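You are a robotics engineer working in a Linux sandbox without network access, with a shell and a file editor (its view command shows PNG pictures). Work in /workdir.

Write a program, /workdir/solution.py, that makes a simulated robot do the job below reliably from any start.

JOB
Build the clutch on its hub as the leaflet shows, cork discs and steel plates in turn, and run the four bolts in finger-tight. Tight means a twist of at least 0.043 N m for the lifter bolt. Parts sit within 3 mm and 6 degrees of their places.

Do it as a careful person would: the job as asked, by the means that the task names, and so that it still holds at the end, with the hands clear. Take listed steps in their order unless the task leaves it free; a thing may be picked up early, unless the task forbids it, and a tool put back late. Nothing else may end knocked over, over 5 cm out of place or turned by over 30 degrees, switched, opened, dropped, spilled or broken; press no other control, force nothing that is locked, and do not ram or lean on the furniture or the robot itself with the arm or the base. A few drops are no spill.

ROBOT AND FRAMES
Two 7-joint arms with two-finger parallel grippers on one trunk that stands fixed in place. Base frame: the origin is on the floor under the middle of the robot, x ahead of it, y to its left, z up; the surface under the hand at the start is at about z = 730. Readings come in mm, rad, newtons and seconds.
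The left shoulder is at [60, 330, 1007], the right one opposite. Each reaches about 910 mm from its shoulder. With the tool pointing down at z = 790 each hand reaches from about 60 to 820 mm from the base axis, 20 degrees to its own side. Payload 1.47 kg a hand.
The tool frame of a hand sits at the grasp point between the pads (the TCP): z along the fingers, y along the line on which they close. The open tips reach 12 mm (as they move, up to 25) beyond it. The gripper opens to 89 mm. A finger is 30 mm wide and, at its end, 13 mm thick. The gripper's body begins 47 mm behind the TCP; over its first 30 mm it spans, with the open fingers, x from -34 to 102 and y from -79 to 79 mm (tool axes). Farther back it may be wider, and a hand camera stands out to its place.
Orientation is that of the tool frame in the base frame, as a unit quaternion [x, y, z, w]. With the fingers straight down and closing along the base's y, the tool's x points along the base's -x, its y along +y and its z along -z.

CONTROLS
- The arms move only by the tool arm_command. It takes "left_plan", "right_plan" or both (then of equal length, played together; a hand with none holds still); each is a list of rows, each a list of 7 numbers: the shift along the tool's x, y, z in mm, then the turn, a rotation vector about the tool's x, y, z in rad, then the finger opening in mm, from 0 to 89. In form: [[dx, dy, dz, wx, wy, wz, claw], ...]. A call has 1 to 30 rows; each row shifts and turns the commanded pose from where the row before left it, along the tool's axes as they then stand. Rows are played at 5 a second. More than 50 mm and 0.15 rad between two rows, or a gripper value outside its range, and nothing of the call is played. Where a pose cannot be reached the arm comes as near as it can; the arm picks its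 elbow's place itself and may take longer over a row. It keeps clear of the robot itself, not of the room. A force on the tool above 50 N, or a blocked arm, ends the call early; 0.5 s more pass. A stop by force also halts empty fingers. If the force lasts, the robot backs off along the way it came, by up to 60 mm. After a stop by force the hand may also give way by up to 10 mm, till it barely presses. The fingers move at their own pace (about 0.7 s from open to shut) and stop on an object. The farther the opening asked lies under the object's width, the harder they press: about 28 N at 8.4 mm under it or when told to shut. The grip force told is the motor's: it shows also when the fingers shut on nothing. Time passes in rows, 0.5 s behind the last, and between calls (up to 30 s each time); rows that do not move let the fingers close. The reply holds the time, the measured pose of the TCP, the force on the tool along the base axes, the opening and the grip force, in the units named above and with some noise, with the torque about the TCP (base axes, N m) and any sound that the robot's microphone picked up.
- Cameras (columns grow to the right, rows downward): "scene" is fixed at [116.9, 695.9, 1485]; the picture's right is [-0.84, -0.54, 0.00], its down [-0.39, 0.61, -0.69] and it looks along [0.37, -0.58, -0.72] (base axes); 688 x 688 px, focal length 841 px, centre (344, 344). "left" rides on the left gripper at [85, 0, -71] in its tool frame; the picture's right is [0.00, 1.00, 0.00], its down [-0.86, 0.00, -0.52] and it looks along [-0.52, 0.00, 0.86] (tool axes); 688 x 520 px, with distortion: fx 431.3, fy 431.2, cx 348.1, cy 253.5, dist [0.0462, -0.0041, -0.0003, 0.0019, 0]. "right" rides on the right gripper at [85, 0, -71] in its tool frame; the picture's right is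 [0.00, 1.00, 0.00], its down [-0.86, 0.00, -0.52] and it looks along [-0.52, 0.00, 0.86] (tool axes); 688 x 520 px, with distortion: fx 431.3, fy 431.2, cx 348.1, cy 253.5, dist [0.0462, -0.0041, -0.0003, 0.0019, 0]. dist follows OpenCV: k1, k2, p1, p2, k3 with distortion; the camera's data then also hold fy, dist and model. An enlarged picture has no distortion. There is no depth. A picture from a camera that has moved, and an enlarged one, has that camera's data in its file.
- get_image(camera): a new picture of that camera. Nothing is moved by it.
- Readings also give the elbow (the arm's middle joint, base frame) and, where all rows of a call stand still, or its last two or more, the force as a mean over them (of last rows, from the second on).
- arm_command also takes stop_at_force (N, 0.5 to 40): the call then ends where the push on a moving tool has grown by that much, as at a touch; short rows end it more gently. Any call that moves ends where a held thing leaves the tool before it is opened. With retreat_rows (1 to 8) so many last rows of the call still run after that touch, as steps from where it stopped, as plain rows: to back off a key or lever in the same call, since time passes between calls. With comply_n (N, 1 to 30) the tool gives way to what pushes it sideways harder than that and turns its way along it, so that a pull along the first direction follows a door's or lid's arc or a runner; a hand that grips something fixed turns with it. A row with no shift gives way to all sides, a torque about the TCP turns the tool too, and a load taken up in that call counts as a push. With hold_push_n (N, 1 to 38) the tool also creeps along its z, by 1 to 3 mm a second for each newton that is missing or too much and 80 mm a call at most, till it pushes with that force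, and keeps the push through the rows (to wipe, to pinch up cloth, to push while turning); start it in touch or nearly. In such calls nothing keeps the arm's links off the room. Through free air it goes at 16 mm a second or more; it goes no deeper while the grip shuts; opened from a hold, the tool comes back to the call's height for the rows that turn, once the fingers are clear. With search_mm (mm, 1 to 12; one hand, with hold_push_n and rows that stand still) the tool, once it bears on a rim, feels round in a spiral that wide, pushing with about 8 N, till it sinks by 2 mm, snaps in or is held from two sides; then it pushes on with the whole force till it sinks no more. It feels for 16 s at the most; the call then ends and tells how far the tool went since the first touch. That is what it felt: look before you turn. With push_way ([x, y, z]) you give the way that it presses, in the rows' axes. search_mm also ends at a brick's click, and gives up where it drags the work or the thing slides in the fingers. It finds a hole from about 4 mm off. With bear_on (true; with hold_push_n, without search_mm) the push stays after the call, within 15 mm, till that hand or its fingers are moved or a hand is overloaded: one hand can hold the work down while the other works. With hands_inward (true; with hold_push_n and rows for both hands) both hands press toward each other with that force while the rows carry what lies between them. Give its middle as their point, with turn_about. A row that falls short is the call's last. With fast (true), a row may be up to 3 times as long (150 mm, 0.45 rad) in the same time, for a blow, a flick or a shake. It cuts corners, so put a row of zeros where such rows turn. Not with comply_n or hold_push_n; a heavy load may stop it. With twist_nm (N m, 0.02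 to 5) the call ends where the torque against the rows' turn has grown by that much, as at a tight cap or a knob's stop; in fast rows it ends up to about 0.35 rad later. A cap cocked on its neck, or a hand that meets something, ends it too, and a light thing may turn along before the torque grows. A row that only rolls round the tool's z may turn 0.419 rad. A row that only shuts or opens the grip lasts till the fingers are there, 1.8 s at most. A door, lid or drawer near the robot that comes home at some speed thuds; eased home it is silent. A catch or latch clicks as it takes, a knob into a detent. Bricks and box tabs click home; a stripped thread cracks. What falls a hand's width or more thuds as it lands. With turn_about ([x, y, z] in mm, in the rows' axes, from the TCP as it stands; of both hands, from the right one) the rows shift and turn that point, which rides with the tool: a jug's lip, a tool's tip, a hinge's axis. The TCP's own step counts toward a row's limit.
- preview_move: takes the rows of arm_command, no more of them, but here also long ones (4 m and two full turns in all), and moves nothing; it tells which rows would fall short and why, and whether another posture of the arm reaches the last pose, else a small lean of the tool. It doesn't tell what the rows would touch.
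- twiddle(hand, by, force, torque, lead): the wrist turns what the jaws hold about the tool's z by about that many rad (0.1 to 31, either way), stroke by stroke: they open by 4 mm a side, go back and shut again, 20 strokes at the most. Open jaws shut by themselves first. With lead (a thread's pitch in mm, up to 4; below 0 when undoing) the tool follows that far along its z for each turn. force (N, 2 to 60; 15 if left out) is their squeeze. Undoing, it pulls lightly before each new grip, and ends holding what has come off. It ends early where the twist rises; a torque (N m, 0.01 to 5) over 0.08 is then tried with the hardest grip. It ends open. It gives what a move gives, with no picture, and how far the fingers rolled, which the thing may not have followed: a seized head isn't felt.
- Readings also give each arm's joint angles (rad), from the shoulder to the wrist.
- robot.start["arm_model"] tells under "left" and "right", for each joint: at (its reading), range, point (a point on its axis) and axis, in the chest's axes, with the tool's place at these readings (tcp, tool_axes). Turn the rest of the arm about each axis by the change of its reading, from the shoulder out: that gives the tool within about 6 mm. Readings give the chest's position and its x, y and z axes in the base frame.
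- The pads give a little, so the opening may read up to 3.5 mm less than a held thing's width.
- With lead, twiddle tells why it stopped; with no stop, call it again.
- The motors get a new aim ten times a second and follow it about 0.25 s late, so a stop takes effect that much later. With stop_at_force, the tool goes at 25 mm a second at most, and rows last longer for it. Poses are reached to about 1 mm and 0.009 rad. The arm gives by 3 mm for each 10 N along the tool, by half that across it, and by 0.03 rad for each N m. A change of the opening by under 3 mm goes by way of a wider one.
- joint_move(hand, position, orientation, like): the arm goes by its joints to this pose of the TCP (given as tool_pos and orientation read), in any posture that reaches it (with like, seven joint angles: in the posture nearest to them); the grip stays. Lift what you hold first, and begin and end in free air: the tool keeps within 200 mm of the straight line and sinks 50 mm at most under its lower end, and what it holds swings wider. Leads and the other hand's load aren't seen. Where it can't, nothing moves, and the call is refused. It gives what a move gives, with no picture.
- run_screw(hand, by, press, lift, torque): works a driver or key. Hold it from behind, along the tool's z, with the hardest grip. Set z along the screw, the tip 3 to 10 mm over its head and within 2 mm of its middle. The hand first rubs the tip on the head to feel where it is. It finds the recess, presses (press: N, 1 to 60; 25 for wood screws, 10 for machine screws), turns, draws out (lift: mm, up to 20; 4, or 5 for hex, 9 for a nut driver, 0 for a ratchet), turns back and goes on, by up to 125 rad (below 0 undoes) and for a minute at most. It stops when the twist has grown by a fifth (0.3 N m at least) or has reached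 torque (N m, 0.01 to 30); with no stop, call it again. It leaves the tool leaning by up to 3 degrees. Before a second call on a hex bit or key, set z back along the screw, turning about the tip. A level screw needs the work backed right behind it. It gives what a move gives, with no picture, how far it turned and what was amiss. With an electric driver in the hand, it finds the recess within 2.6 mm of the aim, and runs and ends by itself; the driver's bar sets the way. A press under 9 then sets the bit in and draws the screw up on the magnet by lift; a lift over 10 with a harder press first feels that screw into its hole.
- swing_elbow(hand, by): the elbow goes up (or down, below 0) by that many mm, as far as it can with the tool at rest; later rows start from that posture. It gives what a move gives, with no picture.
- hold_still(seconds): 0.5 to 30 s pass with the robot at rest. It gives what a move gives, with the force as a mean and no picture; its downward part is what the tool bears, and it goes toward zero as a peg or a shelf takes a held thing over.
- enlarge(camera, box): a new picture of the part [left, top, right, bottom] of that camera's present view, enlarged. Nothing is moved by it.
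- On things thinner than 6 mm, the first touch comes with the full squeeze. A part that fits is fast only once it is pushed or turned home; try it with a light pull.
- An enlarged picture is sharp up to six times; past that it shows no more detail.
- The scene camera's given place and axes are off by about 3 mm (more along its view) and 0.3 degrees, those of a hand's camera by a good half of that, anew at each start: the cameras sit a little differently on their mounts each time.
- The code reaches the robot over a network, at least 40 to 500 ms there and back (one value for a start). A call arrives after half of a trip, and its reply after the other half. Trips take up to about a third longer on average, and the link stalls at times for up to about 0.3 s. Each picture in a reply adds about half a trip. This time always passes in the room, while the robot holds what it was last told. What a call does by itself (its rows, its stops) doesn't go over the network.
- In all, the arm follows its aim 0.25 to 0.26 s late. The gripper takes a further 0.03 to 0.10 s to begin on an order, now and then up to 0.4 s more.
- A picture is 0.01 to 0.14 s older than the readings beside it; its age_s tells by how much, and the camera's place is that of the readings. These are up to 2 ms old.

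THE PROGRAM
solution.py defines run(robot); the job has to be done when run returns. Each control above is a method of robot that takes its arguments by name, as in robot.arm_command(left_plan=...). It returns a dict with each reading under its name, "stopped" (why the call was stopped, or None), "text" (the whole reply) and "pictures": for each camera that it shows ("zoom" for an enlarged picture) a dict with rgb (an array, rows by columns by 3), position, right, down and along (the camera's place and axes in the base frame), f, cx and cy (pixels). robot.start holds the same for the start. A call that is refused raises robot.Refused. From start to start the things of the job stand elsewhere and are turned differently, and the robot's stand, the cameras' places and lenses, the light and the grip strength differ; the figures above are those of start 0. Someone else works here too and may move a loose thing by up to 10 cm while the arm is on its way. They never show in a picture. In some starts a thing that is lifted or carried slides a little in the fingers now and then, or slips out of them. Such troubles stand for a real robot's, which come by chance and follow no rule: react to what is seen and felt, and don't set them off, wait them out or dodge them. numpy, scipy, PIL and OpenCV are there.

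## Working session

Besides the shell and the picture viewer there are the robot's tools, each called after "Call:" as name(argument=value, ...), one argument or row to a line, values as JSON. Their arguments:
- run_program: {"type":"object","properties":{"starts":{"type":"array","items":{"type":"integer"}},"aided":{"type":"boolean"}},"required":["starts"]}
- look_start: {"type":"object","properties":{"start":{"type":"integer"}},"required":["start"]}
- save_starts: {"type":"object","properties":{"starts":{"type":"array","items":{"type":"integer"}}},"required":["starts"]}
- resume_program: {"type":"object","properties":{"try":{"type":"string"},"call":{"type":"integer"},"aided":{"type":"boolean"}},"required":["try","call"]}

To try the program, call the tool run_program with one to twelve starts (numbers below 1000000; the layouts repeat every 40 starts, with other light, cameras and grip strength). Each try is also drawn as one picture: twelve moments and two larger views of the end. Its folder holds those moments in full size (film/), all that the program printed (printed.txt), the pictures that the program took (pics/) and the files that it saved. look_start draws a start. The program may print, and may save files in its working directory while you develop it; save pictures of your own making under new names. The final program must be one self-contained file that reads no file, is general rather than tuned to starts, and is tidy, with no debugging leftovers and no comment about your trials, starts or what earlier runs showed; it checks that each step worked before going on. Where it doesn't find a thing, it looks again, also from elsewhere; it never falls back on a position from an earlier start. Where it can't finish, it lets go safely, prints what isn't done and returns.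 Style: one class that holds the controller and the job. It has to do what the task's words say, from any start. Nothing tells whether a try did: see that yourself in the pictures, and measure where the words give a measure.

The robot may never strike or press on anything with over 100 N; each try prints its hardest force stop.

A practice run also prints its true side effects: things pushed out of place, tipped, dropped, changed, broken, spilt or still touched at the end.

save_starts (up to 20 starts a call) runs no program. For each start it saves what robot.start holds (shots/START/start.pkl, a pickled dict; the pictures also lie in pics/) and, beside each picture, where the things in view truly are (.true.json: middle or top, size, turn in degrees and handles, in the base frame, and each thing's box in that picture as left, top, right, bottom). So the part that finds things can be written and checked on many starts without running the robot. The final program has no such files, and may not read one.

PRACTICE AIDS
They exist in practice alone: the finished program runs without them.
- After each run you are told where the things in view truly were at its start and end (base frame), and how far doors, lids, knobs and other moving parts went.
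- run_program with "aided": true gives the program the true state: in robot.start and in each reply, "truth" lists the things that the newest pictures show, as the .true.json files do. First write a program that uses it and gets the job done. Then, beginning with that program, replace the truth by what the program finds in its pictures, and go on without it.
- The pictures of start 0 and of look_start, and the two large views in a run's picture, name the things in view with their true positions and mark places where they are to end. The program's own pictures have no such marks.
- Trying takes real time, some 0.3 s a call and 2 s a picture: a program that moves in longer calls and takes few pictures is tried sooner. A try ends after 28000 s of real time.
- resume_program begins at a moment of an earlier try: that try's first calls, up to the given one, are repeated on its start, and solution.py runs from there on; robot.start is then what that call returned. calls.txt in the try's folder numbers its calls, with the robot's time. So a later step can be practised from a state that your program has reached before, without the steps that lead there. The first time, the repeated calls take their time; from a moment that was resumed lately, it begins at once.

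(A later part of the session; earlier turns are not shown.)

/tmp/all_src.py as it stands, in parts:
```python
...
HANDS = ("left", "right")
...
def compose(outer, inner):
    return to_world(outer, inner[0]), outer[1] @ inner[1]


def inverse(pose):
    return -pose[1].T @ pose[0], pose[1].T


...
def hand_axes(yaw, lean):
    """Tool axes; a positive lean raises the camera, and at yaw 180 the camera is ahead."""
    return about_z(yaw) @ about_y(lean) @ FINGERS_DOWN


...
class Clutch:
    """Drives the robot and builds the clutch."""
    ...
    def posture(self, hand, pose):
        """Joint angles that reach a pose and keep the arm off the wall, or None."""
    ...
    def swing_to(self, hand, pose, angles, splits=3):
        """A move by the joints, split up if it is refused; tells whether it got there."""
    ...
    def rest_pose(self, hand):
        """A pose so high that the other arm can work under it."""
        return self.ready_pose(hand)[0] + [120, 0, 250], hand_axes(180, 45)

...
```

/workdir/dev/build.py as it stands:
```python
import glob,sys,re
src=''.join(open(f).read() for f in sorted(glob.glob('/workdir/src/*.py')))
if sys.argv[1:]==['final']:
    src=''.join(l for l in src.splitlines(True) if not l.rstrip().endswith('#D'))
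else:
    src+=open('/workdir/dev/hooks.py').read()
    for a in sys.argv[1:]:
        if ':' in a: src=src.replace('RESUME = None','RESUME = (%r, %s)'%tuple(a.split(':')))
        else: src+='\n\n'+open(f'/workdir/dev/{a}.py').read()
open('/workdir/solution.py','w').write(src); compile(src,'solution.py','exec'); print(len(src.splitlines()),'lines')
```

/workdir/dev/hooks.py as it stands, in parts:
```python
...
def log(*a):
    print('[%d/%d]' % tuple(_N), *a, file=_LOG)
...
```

```bash
cd /workdir; for s in 41 49 53 55 61 43 52 63 60; do echo == $s; grep "SHOVE\|shoved\|NEW spring\|NEW bolt\|GONE spring\|GONE bolt\|STEP 8\|STEP 12\|grip .* spring\|grip .* bolt" runs/060_start$s/log.txt | sed -n '/STEP 8/,$p' | sed 's/cpu.*//' | cut -c1-190 | head -28; done
```

```text
== 41
[299/162] STEP 8 spring 539.8 
[307/168] SHOVE right spring [508.23  14.21 740.07] tilt 1.3 yaw -0.2 sc 0.83 rel [-22.09  39.39  13.07] way [0.87 0.5  0.  ] 53.0 z [ 0.39 -0.68 -0.62] cost 2.9
[314/170]   shoved [45.9 26.5 -0. ]
[329/180] grip left spring cost 4.5 room 3.5 at [551.01  39.27 754.19] below 4.5 width 16.0 clash -19.7 z [-0. -0. -1.]
[339/184] SHOVE right spring [599.6  -79.35 738.14] tilt 92.2 yaw 84.3 sc 0.67 rel [ 80.41 -54.7   -0.27] way [0.5  0.87 0.  ] 21.0 z [ 0. -0. -1.] cost 0.7
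[344/185]   shoved [10.5  18.19  0.  ]
[351/188] GONE spring [607.6  -65.49 738.14] tilt 92.2 yaw 84.3 sc 0.67
[353/190] NEW spring [604.13 -65.74 735.76] tilt 89.6 yaw -101.4 sc 0.61
[358/194] SHOVE right spring [603.26 -65.89 734.27] tilt 89.5 yaw -101.2 sc 0.61 rel [ 83.86 -43.14  -3.63] way [0. 1. 0.] 21.0 z [ 0.  0. -1.] cost 0.7
[363/195]   shoved [ 0. 21.  0.]
[372/200] GONE spring [603.26 -49.89 734.27] tilt 89.5 yaw -101.2 sc 0.61
[373/201] NEW spring [623.74 -55.04 737.9 ] tilt 89.9 yaw -91.2 sc 0.72
[379/206] SHOVE right spring [623.33 -55.37 737.22] tilt 90.1 yaw -90.6 sc 0.72 rel [ 82.16 -30.25  -0.79] way [-0.34  0.94  0.  ] 21.0 z [ 0.  0. -1.] cost 1.8
[385/207]   shoved [-7.55 19.36  6.12]
[398/215] NO SHOVE spring [622.14 -42.33 736.67] tilt 90.7 yaw -89.5 sc 0.72
[406/220] grip left spring cost 0.5 room 9.8 at [512.    71.29 746.17] below 7.0 width 16.0 clash -9.7 z [ 0.   -0.5  -0.87]
[429/230] grip left spring cost 8.5 room 3.6 at [550.64  38.44 754.08] below 4.5 width 16.0 clash -19.6 z [-0. -0. -1.]
[437/233] grip right spring cost 0.0 room 26.3 at [ 764.18 -209.62  744.56] below 7.0 width 16.0 clash -8.1 z [ 0.25  0.43 -0.87]
[462/242] grip left spring cost 12.5 room 3.5 at [549.61  38.68 753.65] below 4.5 width 16.0 clash -19.2 z [-0. -0. -1.]
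[473/247] grip left spring cost 16.5 room 3.6 at [550.61  38.57 753.58] below 4.5 width 16.0 clash -19.1 z [-0. -0. -1.]
[473/247] SHOVE right spring [550.64  38.53 737.58] tilt 0.3 yaw -0.1 sc 0.83 rel [20.44 63.56 10.58] way [0.87 0.5  0.  ] 21.0 z [ 0.39 -0.68 -0.62] cost 3.1
[481/249]   shoved [18.19 10.5  -0.  ]
[488/252] GONE bolt [555.04  71.67 729.06] tilt 0.2 yaw -16.0 sc 0.55
[489/253] GONE spring [564.5   46.53 737.58] tilt 0.3 yaw -0.1 sc 0.83
[490/254] NEW spring [575.38  49.02 737.31] tilt 90.9 yaw -8.7 sc 0.58
[491/255] NEW bolt [552.5   77.16 740.93] tilt 106.4 yaw -77.2 sc 0.60
[496/259] grip left spring cost 5.8 room 0.8 at [578.96  64.63 737.17] below 5.0 width 16.0 clash -3.0 z [-0.12 -0.78 -0.62]
[522/268] GONE spring [623.58 -44.19 736.81] tilt 90.7 yaw -88.9 sc 0.72
== 49
[320/159] STEP 8 spring 412.0 
[325/163] NO SHOVE spring [450.81   6.58 740.51] tilt 1.1 yaw -105.2 sc 0.66
[332/169] SHOVE right spring [410.07   9.22 740.08] tilt 0.2 yaw -60.0 sc 0.64 rel [-20.5   34.3   13.08] way [0.77 0.64 0.  ] 53.0 z [ 0.57 -0.68 -0.45] cost 3.5
[339/171]   shoved [40.6  34.07  0.  ]
[357/183] grip left spring cost 4.0 room 6.7 at [441.19  43.29 755.1 ] below 4.5 width 16.0 clash -20.7 z [-0. -0. -1.]
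[368/189] grip left spring cost 9.4 room 0.4 at [509.93  14.79 734.41] below 5.0 width 16.0 clash 0.1 z [-0.47 -0.01 -0.88]
[394/200] grip left spring cost 8.0 room 6.4 at [442.52  42.64 753.62] below 4.5 width 16.0 clash -19.2 z [-0. -0. -1.]
[402/203] grip left spring cost 0.0 room 15.9 at [704.09  27.96 745.66] below 7.0 width 16.0 clash -9.2 z [ 0.13 -0.48 -0.87]
[426/213] grip left spring cost 7.8 room 0.8 at [442.15  43.08 753.15] below 4.5 width 16.0 clash -18.7 z [-0. -0. -1.]
[437/219] grip left spring cost 12.0 room 6.0 at [441.52  42.52 753.75] below 4.5 width 16.0 clash -19.3 z [-0. -0. -1.]
[437/219] SHOVE right spring [441.64  42.37 737.75] tilt 1.0 yaw -59.9 sc 0.64 rel [10.96 67.57 10.75] way [ 0.98 -0.17  0.  ] 21.0 z [-0.12 -0.7  -0.71] cost 1.3
[444/221]   shoved [20.68 -3.65  0.  ]
[459/231] grip left spring cost 4.0 room 5.9 at [456.31  41.14 753.86] below 4.5 width 16.0 clash -19.4 z [-0. -0. -1.]
[471/237] grip left spring cost 8.0 room 5.7 at [455.99  41.1  753.71] below 4.5 width 16.0 clash -19.3 z [-0. -0. -1.]
[482/243] grip left spring cost 12.0 room 6.5 at [456.76  40.76 754.54] below 4.5 width 16.0 clash -20.1 z [-0. -0. -1.]
[493/249] grip left spring cost 12.0 room 5.0 at [456.3   40.97 754.52] below 4.5 width 16.0 clash -15.9 z [-0.   -0.17 -0.98]
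[493/249] SHOVE right spring [456.44  40.87 738.52] tilt 0.9 yaw -59.9 sc 0.64 rel [25.74 66.01 11.52] way [0.87 0.5  0.  ] 29.0 z [ 0.35 -0.61 -0.71] cost 3.2
[500/251]   shoved [25.11 14.5  -0.  ]
[508/255] GONE spring [477.23  52.87 738.52] tilt 0.9 yaw -59.9 sc 0.64
[509/256] NEW spring [476.25  53.94 737.74] tilt 90.9 yaw -178.8 sc 0.65
[513/259] GONE bolt [503.1   63.47 728.92] tilt 0.1 yaw 3.7 sc 0.57
[515/261] NEW bolt [503.05  63.51 730.2 ] tilt 0.3 yaw -2.7 sc 0.58
[515/261] SHOVE right spring [476.27  54.03 737.17] tilt 90.6 yaw -178.3 sc 0.65 rel [45.35 90.07 -0.94] way [0.94 0.34 0.  ] 53.0 z [ 0.27 -0.74 -0.62] cost 2.9
[522/263]   shoved [49.8  18.13  0.  ]
[529/266] GONE spring [521.37  70.45 737.17] tilt 90.6 yaw -178.3 sc 0.65
[530/267] GONE bolt [503.05  63.51 730.2 ] tilt 0.3 yaw -2.7 sc 0.58
[531/268] NEW spring [506.64  59.39 736.68] tilt 89.7 yaw 133.2 sc 0.74
[532/269] NEW bolt [513.69  52.44 741.1 ] tilt 99.3 yaw 146.7 sc 0.49
== 53
[312/167] STEP 8 spring 426.8 
[317/171] SHOVE left spring [ 416.41 -159.87  739.23] tilt 0.7 yaw 15.0 sc 0.73 rel [-13.72 -34.8   12.23] way [ 0.77 -0.64  0.  ] 49.0 z [ 0.57  0.68 -0.45] cost 5.8
[325/173]   shoved [ 37.54 -31.5    0.  ]
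[341/183] grip right spring cost 5.1 room 3.1 at [ 452.89 -184.57  753.29] below 4.5 width 16.0 clash -5.1 z [-0.04  0.17 -0.98]
[382/206] grip right spring cost 2.3 room 2.7 at [ 446.01 -110.33  809.28] below 7.0 width 16.0 clash -72.8 z [-0.35  0.35 -0.87]
[425/231] grip right spring cost 3.2 room 2.6 at [ 446.58 -106.74  806.94] below 7.0 width 16.0 clash -64.5 z [ 0.25  0.43 -0.87]
[463/254] grip right spring cost 3.4 room 1.5 at [ 445.32 -108.4   808.1 ] below 7.0 width 16.0 clash -71.7 z [ 0.43 -0.25 -0.87]
[503/277] grip right spring cost 4.2 room 1.0 at [ 445.62 -108.51  807.75] below 7.0 width 16.0 clash -66.3 z [ 0.25 -0.43 -0.87]
[542/300] grip left spring cost 4.5 room 2.3 at [ 445.1  -109.97  807.39] below 7.0 width 16.0 clash -64.9 z [-0.35 -0.35 -0.87]
[582/322] grip right spring cost 3.2 room 1.7 at [ 445.95 -108.03  810.4 ] below 7.0 width 16.0 clash -74.0 z [-0.13  0.48 -0.87]
[621/345] grip right spring cost 4.4 room 1.2 at [ 445.72 -108.58  807.37] below 7.0 width 16.0 clash -68.3 z [ 0.26 -0.   -0.97]
== 55
[335/174] STEP 8 spring 500.1 
[342/179] grip left spring cost 0.7 room 5.3 at [334.67  37.93 744.81] below 7.0 width 16.0 clash -8.4 z [-0.25 -0.43 -0.87]
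[364/187] grip right spring cost 0.7 room 25.1 at [ 464.5  -136.19  745.81] below 7.0 width 16.0 clash -9.4 z [ 0.    0.5  -0.87]
[387/196] grip right spring cost 0.0 room 25.5 at [ 680.71 -101.49  743.76] below 7.0 width 16.0 clash -7.3 z [ 0.25  0.43 -0.87]
[418/211] grip right spring cost 3.0 room 2.1 at [414.98  -9.75 800.9 ] below 7.0 width 16.0 clash -64.5 z [-0.35  0.35 -0.87]
[441/220] grip left spring cost 0.0 room 14.7 at [689.01  88.83 745.84] below 7.0 width 16.0 clash -9.4 z [ 0.48  0.13 -0.87]
[459/225] STEP 12 star 685.0 
[463/227] NO SHOVE bolt [463.87 -12.99 763.35] tilt 179.7 yaw -169.8 sc 0.55
[466/229] NO SHOVE bolt [463.87 -12.99 763.35] tilt 179.7 yaw -169.8 sc 0.55
[469/231] NO SHOVE bolt [463.87 -12.99 763.35] tilt 179.7 yaw -169.8 sc 0.55
[472/233] NO SHOVE bolt [463.87 -12.99 763.35] tilt 179.7 yaw -169.8 sc 0.55
[475/235] NO SHOVE bolt [463.87 -12.99 763.35] tilt 179.7 yaw -169.8 sc 0.55
[478/237] NO SHOVE bolt [463.87 -12.99 763.35] tilt 179.7 yaw -169.8 sc 0.55
[481/239] NO SHOVE bolt [463.87 -12.99 763.35] tilt 179.7 yaw -169.8 sc 0.55
[484/241] NO SHOVE bolt [463.87 -12.99 763.35] tilt 179.7 yaw -169.8 sc 0.55
[508/250] NO SHOVE bolt [463.87 -12.99 763.35] tilt 179.7 yaw -169.8 sc 0.55
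[511/252] NO SHOVE bolt [463.87 -12.99 763.35] tilt 179.7 yaw -169.8 sc 0.55
[514/254] NO SHOVE bolt [463.87 -12.99 763.35] tilt 179.7 yaw -169.8 sc 0.55
[517/256] NO SHOVE bolt [463.87 -12.99 763.35] tilt 179.7 yaw -169.8 sc 0.55
[520/258] NO SHOVE bolt [463.87 -12.99 763.35] tilt 179.7 yaw -169.8 sc 0.55
[523/260] NO SHOVE bolt [463.87 -12.99 763.35] tilt 179.7 yaw -169.8 sc 0.55
[526/262] NO SHOVE bolt [463.87 -12.99 763.35] tilt 179.7 yaw -169.8 sc 0.55
[529/264] NO SHOVE bolt [463.87 -12.99 763.35] tilt 179.7 yaw -169.8 sc 0.55
[532/266] NO SHOVE bolt [463.87 -12.99 763.35] tilt 179.7 yaw -169.8 sc 0.55
[535/268] NO SHOVE bolt [463.87 -12.99 763.35] tilt 179.7 yaw -169.8 sc 0.55
[538/270] NO SHOVE bolt [463.87 -12.99 763.35] tilt 179.7 yaw -169.8 sc 0.55
[541/272] NO SHOVE bolt [463.87 -12.99 763.35] tilt 179.7 yaw -169.8 sc 0.55
[544/274] NO SHOVE bolt [463.87 -12.99 763.35] tilt 179.7 yaw -169.8 sc 0.55
== 61
[282/140] STEP 8 spring 362.0 
[286/143] SHOVE left spring [493.44 -41.15 740.11] tilt 0.4 yaw -0.1 sc 0.70 rel [-36.74 -16.17  13.11] way [ 0.34 -0.94  0.  ] 57.0 z [ 0.84  0.3  -0.45] cost 3.7
[294/145]   shoved [ 19.5  -53.56   0.  ]
[308/153] grip right spring cost 4.0 room 4.4 at [511.59 -88.92 753.69] below 4.5 width 16.0 clash -6.3 z [-0. -0. -1.]
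[322/160] grip right spring cost 0.0 room 15.8 at [ 650.16 -117.1   750.84] below 7.0 width 16.0 clash -14.4 z [ 0.25  0.43 -0.87]
[349/172] grip right spring cost 8.0 room 5.0 at [511.84 -89.61 753.06] below 4.5 width 16.0 clash -5.6 z [-0. -0. -1.]
[358/176] grip left spring cost 0.0 room 15.3 at [805.76  41.96 746.45] below 7.0 width 16.0 clash -10.0 z [ 0.5  -0.   -0.87]
[382/185] grip right spring cost 0.0 room 25.5 at [ 798.75 -151.81  745.92] below 7.0 width 16.0 clash -9.5 z [ 0.43 -0.25 -0.87]
[392/190] grip right spring cost 12.0 room 4.2 at [511.89 -88.78 752.49] below 4.5 width 16.0 clash -5.1 z [-0. -0. -1.]
[402/193] GONE spring [ 798.75 -151.8   729.92] tilt 0.0 yaw 90.0 sc 0.70
[405/196] NEW spring [ 798.83 -229.11  731.02] tilt 0.1 yaw 60.1 sc 0.82
[415/204] grip right spring cost 0.0 room 27.4 at [ 798.82 -229.45  745.67] below 7.0 width 16.0 clash -9.2 z [ 0.35 -0.35 -0.87]
[438/213] grip right spring cost 16.0 room 4.4 at [512.14 -89.08 752.43] below 4.5 width 16.0 clash -5.0 z [-0. -0. -1.]
[438/213] SHOVE left spring [512.01 -89.09 736.43] tilt 0.7 yaw -0.0 sc 0.70 rel [-18.08 -64.18   9.43] way [ 0.64 -0.77  0.  ] 21.0 z [ 0.54  0.45 -0.71] cost 2.8
[446/215]   shoved [ 13.5  -16.09   0.  ]
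[455/219] GONE spring [ 522.29 -101.35  736.43] tilt 0.7 yaw -0.0 sc 0.70
[456/220] NEW spring [ 519.37 -124.28  736.49] tilt 89.1 yaw -178.4 sc 0.75
[461/224] grip right spring cost 2.2 room 8.9 at [ 519.37 -117.22  735.52] below 5.0 width 16.0 clash -1.3 z [-0.02  0.79 -0.62]
[490/234] STEP 12 star 682.2 
[547/253] grip right bolt cost 1.0 room 15.2 at [435.9  -20.2  746.83] below 3.5 width 10.5 clash -13.4 z [ 0.25  0.04 -0.97]
[619/283] grip right bolt cost 0.0 room 5.7 at [640.79 -57.89 752.71] below 3.5 width 10.5 clash -11.5 z [ 0.14  0.22 -0.97]
[671/304] grip right bolt cost 0.0 room 24.6 at [ 701.29 -105.6   753.92] below 3.5 width 10.5 clash -20.5 z [ 0.26  0.   -0.97]
[740/333] grip right bolt cost 0.0 room 41.3 at [754.48 -84.69 753.59] below 3.5 width 10.5 clash -20.2 z [ 0.26 -0.03 -0.97]
== 43
[285/143] STEP 8 spring 362.1 
[292/149] grip right spring cost 0.7 room 6.3 at [ 466.41 -137.67  745.57] below 7.0 width 16.0 clash -9.1 z [-0.    0.5  -0.87]
[314/157] grip right spring cost 0.3 room 25.8 at [539.14 -35.35 750.67] below 7.0 width 16.0 clash -14.2 z [ 0.48 -0.13 -0.87]
[336/165] grip right spring cost 0.3 room 25.7 at [ 624.59 -204.17  743.93] below 7.0 width 16.0 clash -7.5 z [ 0.25  0.43 -0.87]
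[365/177] grip left spring cost 0.2 room 26.6 at [619.26  92.42 744.83] below 7.0 width 16.0 clash -8.4 z [ 0.13 -0.48 -0.87]
[384/183] STEP 12 star 501.4 
[390/187] SHOVE right bolt [ 399.38 -113.18  740.68] tilt 1.8 yaw 12.5 sc 0.78 rel [ 19.32 -37.95  12.87] way [0.87 0.5  0.  ] 57.0 z [-0.39  0.68 -0.62] cost 4.6
[397/189]   shoved [49.36 28.5   0.  ]
[406/194] GONE bolt [444.41 -87.18 740.68] tilt 1.8 yaw 12.5 sc 0.78
[551/293] grip right bolt cost 0.0 room 6.7 at [477.27 -48.33 747.34] below 3.5 width 10.5 clash -14.0 z [ 0.23 -0.1  -0.97]
[606/313] SHOVE left bolt [ 341.9  -176.76  748.74] tilt 179.9 yaw -159.4 sc 0.79 rel [ -37.87 -101.66    0.54] way [0.98 0.17 0.  ] 21.0 z [ 0. -0. -1.] cost 0.7
[611/313]   shoved [20.68  3.65  0.  ]
[620/317] SHOVE left bolt [ 352.33 -175.43  747.14] tilt 179.8 yaw -159.4 sc 0.79 rel [ -27.46 -100.39   -1.06] way [0.77 0.64 0.  ] 21.0 z [ 0. -0. -1.] cost 0.7
[625/317]   shoved [16.09 13.5   0.  ]
[634/321] SHOVE left bolt [ 361.39 -169.45  746.71] tilt 179.6 yaw -159.4 sc 0.79 rel [-18.4  -94.44  -1.49] way [0.98 0.17 0.  ] 21.0 z [ 0. -0. -1.] cost 0.7
[640/322]   shoved [20.68  3.65  0.  ]
[649/326] SHOVE left bolt [ 371.8  -167.81  746.49] tilt 179.5 yaw -159.4 sc 0.79 rel [ -8.02 -92.81  -1.71] way [0.77 0.64 0.  ] 21.0 z [ 0. -0. -1.] cost 0.7
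[655/327]   shoved [16.09 13.5   0.  ]
[664/331] SHOVE left bolt [ 379.38 -160.08  746.1 ] tilt 179.5 yaw -159.4 sc 0.79 rel [ -0.43 -85.09  -2.1 ] way [ 0.94 -0.34  0.  ] 21.0 z [ 0.17  0.47 -0.87] cost 1.0
[671/333]   shoved [19.73 -7.18  0.  ]
[682/339] SHOVE right bolt [ 390.81 -164.94  745.84] tilt 179.6 yaw -159.4 sc 0.79 rel [ 10.96 -89.9   -2.36] way [0.87 0.5  0.  ] 21.0 z [-0.25  0.43 -0.87] cost 1.0
[689/341]   shoved [18.19 10.5   0.  ]
[695/343] GONE bolt [ 404.66 -156.94  745.84] tilt 179.6 yaw -159.4 sc 0.79
[696/344] NEW bolt [ 394.93 -163.32  751.33] tilt 179.7 yaw -160.0 sc 0.74
[699/346] SHOVE left bolt [ 394.32 -164.4   749.43] tilt 179.5 yaw -160.0 sc 0.74 rel [ 14.57 -89.4    1.23] way [ 0.87 -0.5   0.  ] 21.0 z [ 0.25  0.43 -0.87] cost 1.0
[706/348]   shoved [ 18.19 -10.5    0.  ]
[713/351] GONE bolt [ 408.18 -172.4   749.43] tilt 179.5 yaw -160.0 sc 0.74
[714/352] NEW bolt [ 393.04 -163.25  751.24] tilt 179.7 yaw 152.5 sc 0.73
== 52
[348/171] STEP 8 spring 609.1 
[353/175] grip right spring cost 0.6 room 13.8 at [ 531.36 -274.3   745.65] below 7.0 width 16.0 clash -9.2 z [ 0.13  0.48 -0.87]
[383/187] grip right spring cost 0.0 room 30.8 at [ 670.76 -115.23  749.07] below 7.0 width 16.0 clash -12.6 z [ 0.25  0.43 -0.87]
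[403/194] grip right spring cost 0.0 room 13.4 at [ 750.55 -160.82  745.65] below 7.0 width 16.0 clash -9.2 z [ 0.35  0.35 -0.87]
[429/204] grip left spring cost 0.0 room 28.0 at [769.75  20.89 746.29] below 7.0 width 16.0 clash -9.8 z [ 0.35 -0.35 -0.87]
[446/209] STEP 12 star 772.2 
[453/214] SHOVE right bolt [ 507.56 -135.17  738.38] tilt 0.8 yaw -10.8 sc 0.72 rel [27.64 39.9  10.58] way [ 0.98 -0.17  0.  ] 37.0 z [-0.14 -0.78 -0.62] cost 3.8
[460/216]   shoved [36.44 -6.42  0.  ]
[469/221] GONE bolt [ 539.07 -140.73  738.38] tilt 0.8 yaw -10.8 sc 0.72
[481/231] NEW bolt [ 574.37 -149.9   734.92] tilt 71.8 yaw 142.9 sc 0.50
[660/326] NO SHOVE star [ 478.41 -176.52  806.95] tilt 1.3 yaw -93.6 sc 0.51
[672/333] NO SHOVE star [ 478.44 -176.61  806.87] tilt 1.1 yaw -93.6 sc 0.51
[696/342] SHOVE right bolt [ 575.71 -149.87  730.25] tilt 69.6 yaw 145.5 sc 0.50 rel [86.27 24.79 -4.2 ] way [0. 1. 0.] 21.0 z [-0.5   0.   -0.87] cost 1.0
[703/344]   shoved [ 0. 21. -0.]
[713/349] GONE bolt [ 575.71 -133.87  730.25] tilt 69.6 yaw 145.5 sc 0.50
[723/357] grip right bolt cost 0.4 room 11.3 at [ 572.58 -226.88  747.12] below 3.5 width 10.5 clash -13.7 z [ 0.24 -0.1  -0.97]
[787/384] grip right bolt cost 0.0 room 8.7 at [435.45 -73.27 746.99] below 3.5 width 10.5 clash -13.5 z [-0.    0.26 -0.97]
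[947/433] grip right bolt cost 0.0 room 6.5 at [ 729.64 -320.81  748.25] below 3.5 width 10.5 clash -14.8 z [ 0.26  0.01 -0.97]
[1004/456] NEW bolt [ 576.64 -140.38  731.98] tilt 70.3 yaw 128.8 sc 0.74
[1008/459] SHOVE right bolt [ 576.26 -139.99  731.85] tilt 70.5 yaw 127.4 sc 0.74 rel [87.31 38.11 -2.74] way [ 0.5  -0.87  0.  ] 21.0 z [-0.43 -0.25 -0.87] cost 1.0
[1015/461]   shoved [ 10.5  -18.19   0.  ]
[1023/464] GONE bolt [ 584.26 -153.84  731.85] tilt 70.5 yaw 127.4 sc 0.74
[1034/472] NEW bolt [ 584.11 -147.92  732.36] tilt 70.4 yaw 144.5 sc 0.69
[1038/475] SHOVE right bolt [ 583.81 -147.87  732.37] tilt 70.6 yaw 142.4 sc 0.69 rel [94.32 27.23 -2.24] way [ 0.34 -0.94  0.  ] 21.0 z [ 0.  0. -1.] cost 0.7
[1045/476]   shoved [  6.63 -20.07   5.09]
[1056/482] GONE bolt [ 583.68 -159.51  731.93] tilt 70.5 yaw 142.6 sc 0.69
[1064/488] NEW bolt [ 582.84 -160.8   735.18] tilt 75.9 yaw -131.2 sc 0.49
[1068/491] GONE bolt [ 582.84 -160.8   735.18] tilt 75.9 yaw -131.2 sc 0.49
== 63
[310/160] STEP 8 spring 522.1 
[317/165] grip left spring cost 0.8 room 7.4 at [320.38  41.26 745.13] below 7.0 width 16.0 clash -8.7 z [-0.25 -0.43 -0.87]
[339/173] grip right spring cost 0.0 room 24.4 at [692.26 -28.01 745.57] below 7.0 width 16.0 clash -9.1 z [ 0.25  0.43 -0.87]
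[365/183] grip left spring cost 0.0 room 25.2 at [681.31 111.6  744.46] below 7.0 width 16.0 clash -8.0 z [ 0.25 -0.43 -0.87]
[389/193] grip left spring cost 0.1 room 27.7 at [665.15 158.23 745.97] below 7.0 width 16.0 clash -9.5 z [ 0.25 -0.43 -0.87]
[406/198] STEP 12 star 691.2 
[438/212] grip right bolt cost 4.0 room 5.6 at [394.59 -85.44 757.02] below 3.5 width 10.5 clash -23.3 z [ 0. -0. -1.]
[448/217] SHOVE left bolt [339.51   7.11 748.69] tilt 179.8 yaw 175.2 sc 0.68 rel [-90.17  31.46   0.49] way [1. 0. 0.] 21.0 z [ 0. -0. -1.] cost 0.7
[453/218]   shoved [21. -0.  0.]
[467/227] SHOVE right bolt [351.39   7.27 747.01] tilt 179.9 yaw 175.2 sc 0.68 rel [-78.29  31.66  -1.19] way [ 0.5  -0.87  0.  ] 21.0 z [-0. -0. -1.] cost 0.7
[473/228]   shoved [ 10.5  -18.19   0.  ]
[486/236] SHOVE left bolt [356.46  -2.95 746.01] tilt 179.8 yaw 175.2 sc 0.68 rel [-73.23  21.47  -2.19] way [ 0.17 -0.98  0.  ] 21.0 z [ 0.7   0.12 -0.71] cost 1.3
[493/238]   shoved [  3.65 -20.68  -0.  ]
[507/246] SHOVE right bolt [357.82 -13.35 745.59] tilt 179.8 yaw 175.2 sc 0.68 rel [-71.87  11.05  -2.61] way [0.17 0.98 0.  ] 21.0 z [ 0.78 -0.14 -0.62] cost 1.6
[514/248]   shoved [ 3.65 20.68 -0.  ]
[532/258] SHOVE left bolt [360.07  -1.54 745.96] tilt 179.8 yaw 175.2 sc 0.68 rel [-69.63  22.84  -2.24] way [0. 1. 0.] 21.0 z [ 0.79  0.   -0.62] cost 1.6
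[540/260]   shoved [-0. 21. -0.]
[555/270] SHOVE left bolt [361.03   8.59 745.96] tilt 179.9 yaw 175.2 sc 0.68 rel [-68.64  32.98  -2.24] way [-0.17  0.98  0.  ] 21.0 z [ 0.78  0.14 -0.62] cost 2.2
[562/272]   shoved [-3.65 20.68 -0.  ]
[577/282] SHOVE right bolt [358.97  19.53 746.1 ] tilt 179.7 yaw 175.2 sc 0.68 rel [-70.72  43.95  -2.1 ] way [-0. -1.  0.] 21.0 z [ 0.5  -0.   -0.87] cost 1.0
[584/284]   shoved [  0. -21.   0.]
[598/293] SHOVE right bolt [358.53  10.47 746.25] tilt 179.7 yaw 175.2 sc 0.68 rel [-71.14  34.89  -1.95] way [0.17 0.98 0.  ] 49.0 z [ 0.49 -0.09 -0.87] cost 2.2
[605/295]   shoved [ 8.51 48.26  0.  ]
[617/302] SHOVE left bolt [363.8   50.25 746.13] tilt 179.9 yaw 175.2 sc 0.68 rel [-65.88  74.62  -2.07] way [0.87 0.5  0.  ] 21.0 z [-0.  0. -1.] cost 0.7
[622/303]   shoved [18.19 10.5   0.  ]
[635/311] SHOVE left bolt [374.56  55.78 746.19] tilt 179.9 yaw 175.2 sc 0.68 rel [-55.11  80.15  -2.01] way [1. 0. 0.] 21.0 z [ 0.  0. -1.] cost 0.7
[640/312]   shoved [21.  0.  0.]
[653/320] SHOVE right bolt [386.18  55.44 745.95] tilt 179.7 yaw 175.2 sc 0.68 rel [-43.53  79.82  -2.25] way [1. 0. 0.] 21.0 z [ 0.   -0.5  -0.87] cost 1.0
== 60
[370/177] STEP 8 spring 563.4 
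[377/183] grip right spring cost 4.0 room 5.7 at [411.45 -96.79 737.33] below 5.0 width 16.0 clash -2.1 z [-0.47  0.01 -0.88]
[397/191] grip left spring cost 9.7 room 9.8 at [411.03 -98.25 735.61] below 5.0 width 16.0 clash -1.4 z [-0.71  0.01 -0.71]
[430/203] grip left spring cost 2.6 room 17.4 at [237.13 -89.56 744.65] below 7.0 width 16.0 clash -8.2 z [ 0.5  -0.   -0.87]
[473/222] grip left spring cost 5.2 room 1.6 at [ 314.69 -140.99  800.27] below 7.0 width 16.0 clash -63.8 z [-0.35 -0.35 -0.87]
[506/235] grip left spring cost 2.2 room 5.6 at [ 244.24 -227.93  744.84] below 7.0 width 16.0 clash -8.4 z [-0.25 -0.43 -0.87]
[517/239] grip left spring cost 2.1 room 32.8 at [527.78 -62.5  751.05] below 7.0 width 16.0 clash -14.6 z [ 0.5  -0.   -0.87]
[547/248] GONE spring [ 244.2  -227.96  728.84] tilt 0.3 yaw -30.2 sc 0.63
[550/251] NEW spring [ 222.84 -167.18  731.54] tilt 0.9 yaw -105.0 sc 0.75
[556/256] grip left spring cost 3.9 room 2.8 at [ 314.69 -110.08  810.64] below 7.0 width 16.0 clash -74.2 z [-0.35 -0.35 -0.87]
[587/268] grip left spring cost 2.5 room 26.4 at [ 222.87 -166.52  745.43] below 7.0 width 16.0 clash -9.0 z [ 0.48 -0.13 -0.87]
[601/271] grip left spring cost 2.6 room 24.2 at [ 224.53 -166.59  744.91] below 7.0 width 16.0 clash -8.5 z [ 0.48  0.13 -0.87]
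[615/274] grip left spring cost 2.9 room 22.0 at [ 223.19 -166.98  743.45] below 7.0 width 16.0 clash -7.0 z [ 0.35  0.35 -0.87]
[629/277] grip left spring cost 3.2 room 5.6 at [ 223.22 -166.33  742.58] below 7.0 width 16.0 clash -5.9 z [-0.22 -0.13 -0.97]
[629/277] SHOVE left spring [ 223.47 -166.23  726.58] tilt 1.4 yaw -104.9 sc 0.75 rel [-106.91  -41.48   -0.42] way [1. 0. 0.] 21.0 z [ 0. -0. -1.] cost 0.7
[635/277]   shoved [21.79  0.93  2.07]
[647/283] grip left spring cost 2.9 room 7.4 at [ 237.65 -165.83  743.13] below 7.0 width 16.0 clash -6.7 z [ 0.43 -0.25 -0.87]
[665/289] grip left spring cost 3.2 room 3.8 at [ 236.35 -163.09  745.78] below 7.0 width 16.0 clash -9.1 z [-0.18 -0.18 -0.97]
[684/294] STEP 12 star 1092.5 
[684/294] grip right bolt cost 4.2 room 3.9 at [ 366.57 -177.    755.35] below 3.5 width 10.5 clash -15.3 z [-0.08  0.15 -0.99]
[722/311] grip right bolt cost 4.0 room 4.1 at [ 366.69 -177.22  755.38] below 3.5 width 10.5 clash -17.4 z [-0.09  0.15 -0.98]
[795/336] SHOVE left bolt [ 417.57 -199.59  732.08] tilt 71.0 yaw -152.2 sc 0.57 rel [ 77.99 -72.8   -2.61] way [0.87 0.5  0.  ] 21.0 z [ 0. -0. -1.] cost 0.7
[801/337]   shoved [18.19 10.5   0.  ]
[808/340] GONE bolt [ 431.43 -191.59  732.08] tilt 71.0 yaw -152.2 sc 0.57
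[809/341] NEW bolt [ 419.07 -199.07  733.35] tilt 71.4 yaw 157.6 sc 0.56
[813/344] SHOVE left bolt [ 418.18 -199.01  732.37] tilt 71.0 yaw 157.0 sc 0.56 rel [ 83.73 -65.53  -2.32] way [0.77 0.64 0.  ] 21.0 z [ 0. -0. -1.] cost 0.7
[819/345]   shoved [16.09 13.5   0.  ]
[826/348] GONE bolt [ 430.43 -188.73  732.37] tilt 71.0 yaw 157.0 sc 0.56
```

```bash
cd /workdir; grep -h "REFUSED" runs/0[56]*/log.txt | cut -d' ' -f2- | sort | uniq -c | sort -rn | head -5; cat > dev/x5.py <<'EOF'
def run(robot):
    c=Clutch(robot)
    for h in HANDS: c.swing_to(h, c.rest_pose(h), c.posture(h, c.rest_pose(h)))
    out=[]
    for h in HANDS:
        for y in (100,-50,-170,-290):
            for yaw,lean in ((180,0),(180,30),(180,60),(0,0),(0,-30),(120,50),(240,50)):
                st=(np.array([560,y,900.]),hand_axes(yaw,lean)); q=c.posture(h,st)
                if q is None or abs(q[6])>2.7: continue
                if not c.swing_to(h,st,q): log('no start',h,y,yaw,lean); continue
                for z in (775,890):
                    rows=[]; p=c.aim[h]
                    for x in range(480,139,-20):
                        n=(np.array([x,y,z*1.]),st[1]); d=compose(inverse(p),n); rows.append([*map(float,d[0]),0,0,0,89]); p=n
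                    r=robot.preview_move(**{h+'_plan':rows})
                    log(h,y,yaw,lean,z,'|',r['text'].replace('\n',' ')[:600])
        c.swing_to(h, c.rest_pose(h), c.posture(h, c.rest_pose(h)))
EOF
python3 dev/build.py x5
```

```text
    150 REFUSED it found no way there; nothing moved
2051 lines
```

Call:
run_program(
  starts=[0],
)

```text
start 0: the program ran to its end; ended at 171 s after 133 calls; force stops 0; side effects: none; picture: runs/061_start0/film.png
truly, at the start (base frame, mm): cork clutch disc middle [474.0, 383.0, 744.0], turned 106.0 degrees; steel clutch plate middle [481.0, -411.0, 741.0], turned -176.0 degrees; cork clutch disc middle [396.0, 196.0, 744.0], turned 178.0 degrees; steel clutch plate middle [370.0, -107.0, 738.0], turned -40.0 degrees; cork clutch disc middle [597.0, 355.0, 741.0], turned -44.0 degrees; steel clutch plate middle [563.0, -309.0, 741.0], turned -100.0 degrees; cork clutch disc middle [503.0, 240.0, 744.0], turned -172.0 degrees; gold pressure plate middle [418.0, -262.0, 749.0], turned 74.0 degrees; blue coil spring middle [515.0, -84.0, 741.0], turned -16.0 degrees; blue coil spring middle [641.0, -110.0, 747.0], turned 123.0 degrees; blue coil spring middle [672.0, 117.0, 741.0], turned -106.0 degrees; blue coil spring middle [618.0, 57.0, 747.0], turned -165.0 degrees; star plate middle [493.0, 38.0, 743.0], turned 93.0 degrees; lifter bolt middle [718.0, -96.0, 741.0], turned 109.0 degrees; lifter bolt middle [332.0, 49.0, 741.0], turned 38.0 degrees; lifter bolt middle [709.0, -281.0, 741.0], turned 83.0 degrees
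truly, at the end (base frame, mm): cork clutch disc middle [474.0, 383.0, 744.0], turned 106.0 degrees; steel clutch plate middle [481.0, -411.0, 741.0], turned -176.0 degrees; cork clutch disc middle [396.0, 196.0, 744.0], turned 178.0 degrees; steel clutch plate middle [370.0, -107.0, 738.0], turned -40.0 degrees; cork clutch disc middle [597.0, 355.0, 741.0], turned -44.0 degrees; steel clutch plate middle [563.0, -309.0, 741.0], turned -100.0 degrees; cork clutch disc middle [503.0, 240.0, 744.0], turned -172.0 degrees; gold pressure plate middle [418.0, -262.0, 749.0], turned 74.0 degrees; blue coil spring middle [515.0, -84.0, 741.0], turned -16.0 degrees; blue coil spring middle [641.0, -110.0, 747.0], turned 123.0 degrees; blue coil spring middle [672.0, 117.0, 741.0], turned -106.0 degrees; blue coil spring middle [618.0, 57.0, 747.0], turned -165.0 degrees; star plate middle [493.0, 38.0, 743.0], turned 93.0 degrees; lifter bolt middle [718.0, -96.0, 741.0], turned 109.0 degrees; lifter bolt middle [332.0, 49.0, 741.0], turned 38.0 degrees; lifter bolt middle [709.0, -281.0, 741.0], turned 83.0 degrees
```

```bash
cd /workdir; cut -c1-420 runs/061_start0/log.txt | head -24; wc -l runs/061_start0/log.txt
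```

```text
[3/0] left 100 180 0 775 | every row is in reach
[3/0] left 100 180 0 890 | every row is in reach
[4/0] left 100 180 30 775 | every row is in reach
[4/0] left 100 180 30 890 | every row is in reach
[5/0] left 100 180 60 775 | every row is in reach
[5/0] left 100 180 60 890 | every row is in reach
[6/0] left 100 0 -30 775 | every row is in reach
[6/0] left 100 0 -30 890 | every row is in reach
[7/0] left 100 120 50 775 | left hand would fall short: row 13, 14, 15, 16, 17, 18 (row 13: the arm would meet the robot's body; short by 10.0 mm and 0.0 rad; no clear posture reaches the last pose from here; it does with the tool turned by [0.454, 0.262, 0.0] rad about the base axes)
[7/0] left 100 120 50 890 | left hand would fall short: row 13, 14, 15, 16, 17, 18 (row 13: the arm would meet the robot's body; short by 7.0 mm and 0.0 rad; no clear posture reaches the last pose from here; it does with the tool turned by [0.227, 0.14, 0.0] rad about the base axes)
[8/0] left 100 240 50 775 | every row is in reach
[8/0] left 100 240 50 890 | every row is in reach
[9/0] left -50 180 0 775 | every row is in reach
[9/0] left -50 180 0 890 | every row is in reach
[10/0] left -50 180 30 775 | every row is in reach
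[10/0] left -50 180 30 890 | every row is in reach
[11/0] left -50 180 60 775 | left hand would fall short: row 17, 18 (row 17: the arm would meet the robot's body; short by 12.0 mm and 0.0 rad; no clear posture reaches the last pose from here; it does with the tool turned by [0.14, 0.0, 0.227] rad about the base axes)
[11/0] left -50 180 60 890 | left hand would fall short: row 17, 18 (row 17: the arm would meet the robot's body; short by 18.0 mm and 0.0 rad; no clear posture reaches the last pose from here; it does with the tool turned by [0.0, 0.262, 0.0] rad about the base axes)
[12/0] left -50 0 0 775 | every row is in reach
[12/0] left -50 0 0 890 | every row is in reach
[13/0] left -50 0 -30 775 | every row is in reach
[13/0] left -50 0 -30 890 | every row is in reach
[14/0] left -50 120 50 775 | every row is in reach
[14/0] left -50 120 50 890 | every row is in reach
86 runs/061_start0/log.txt
```

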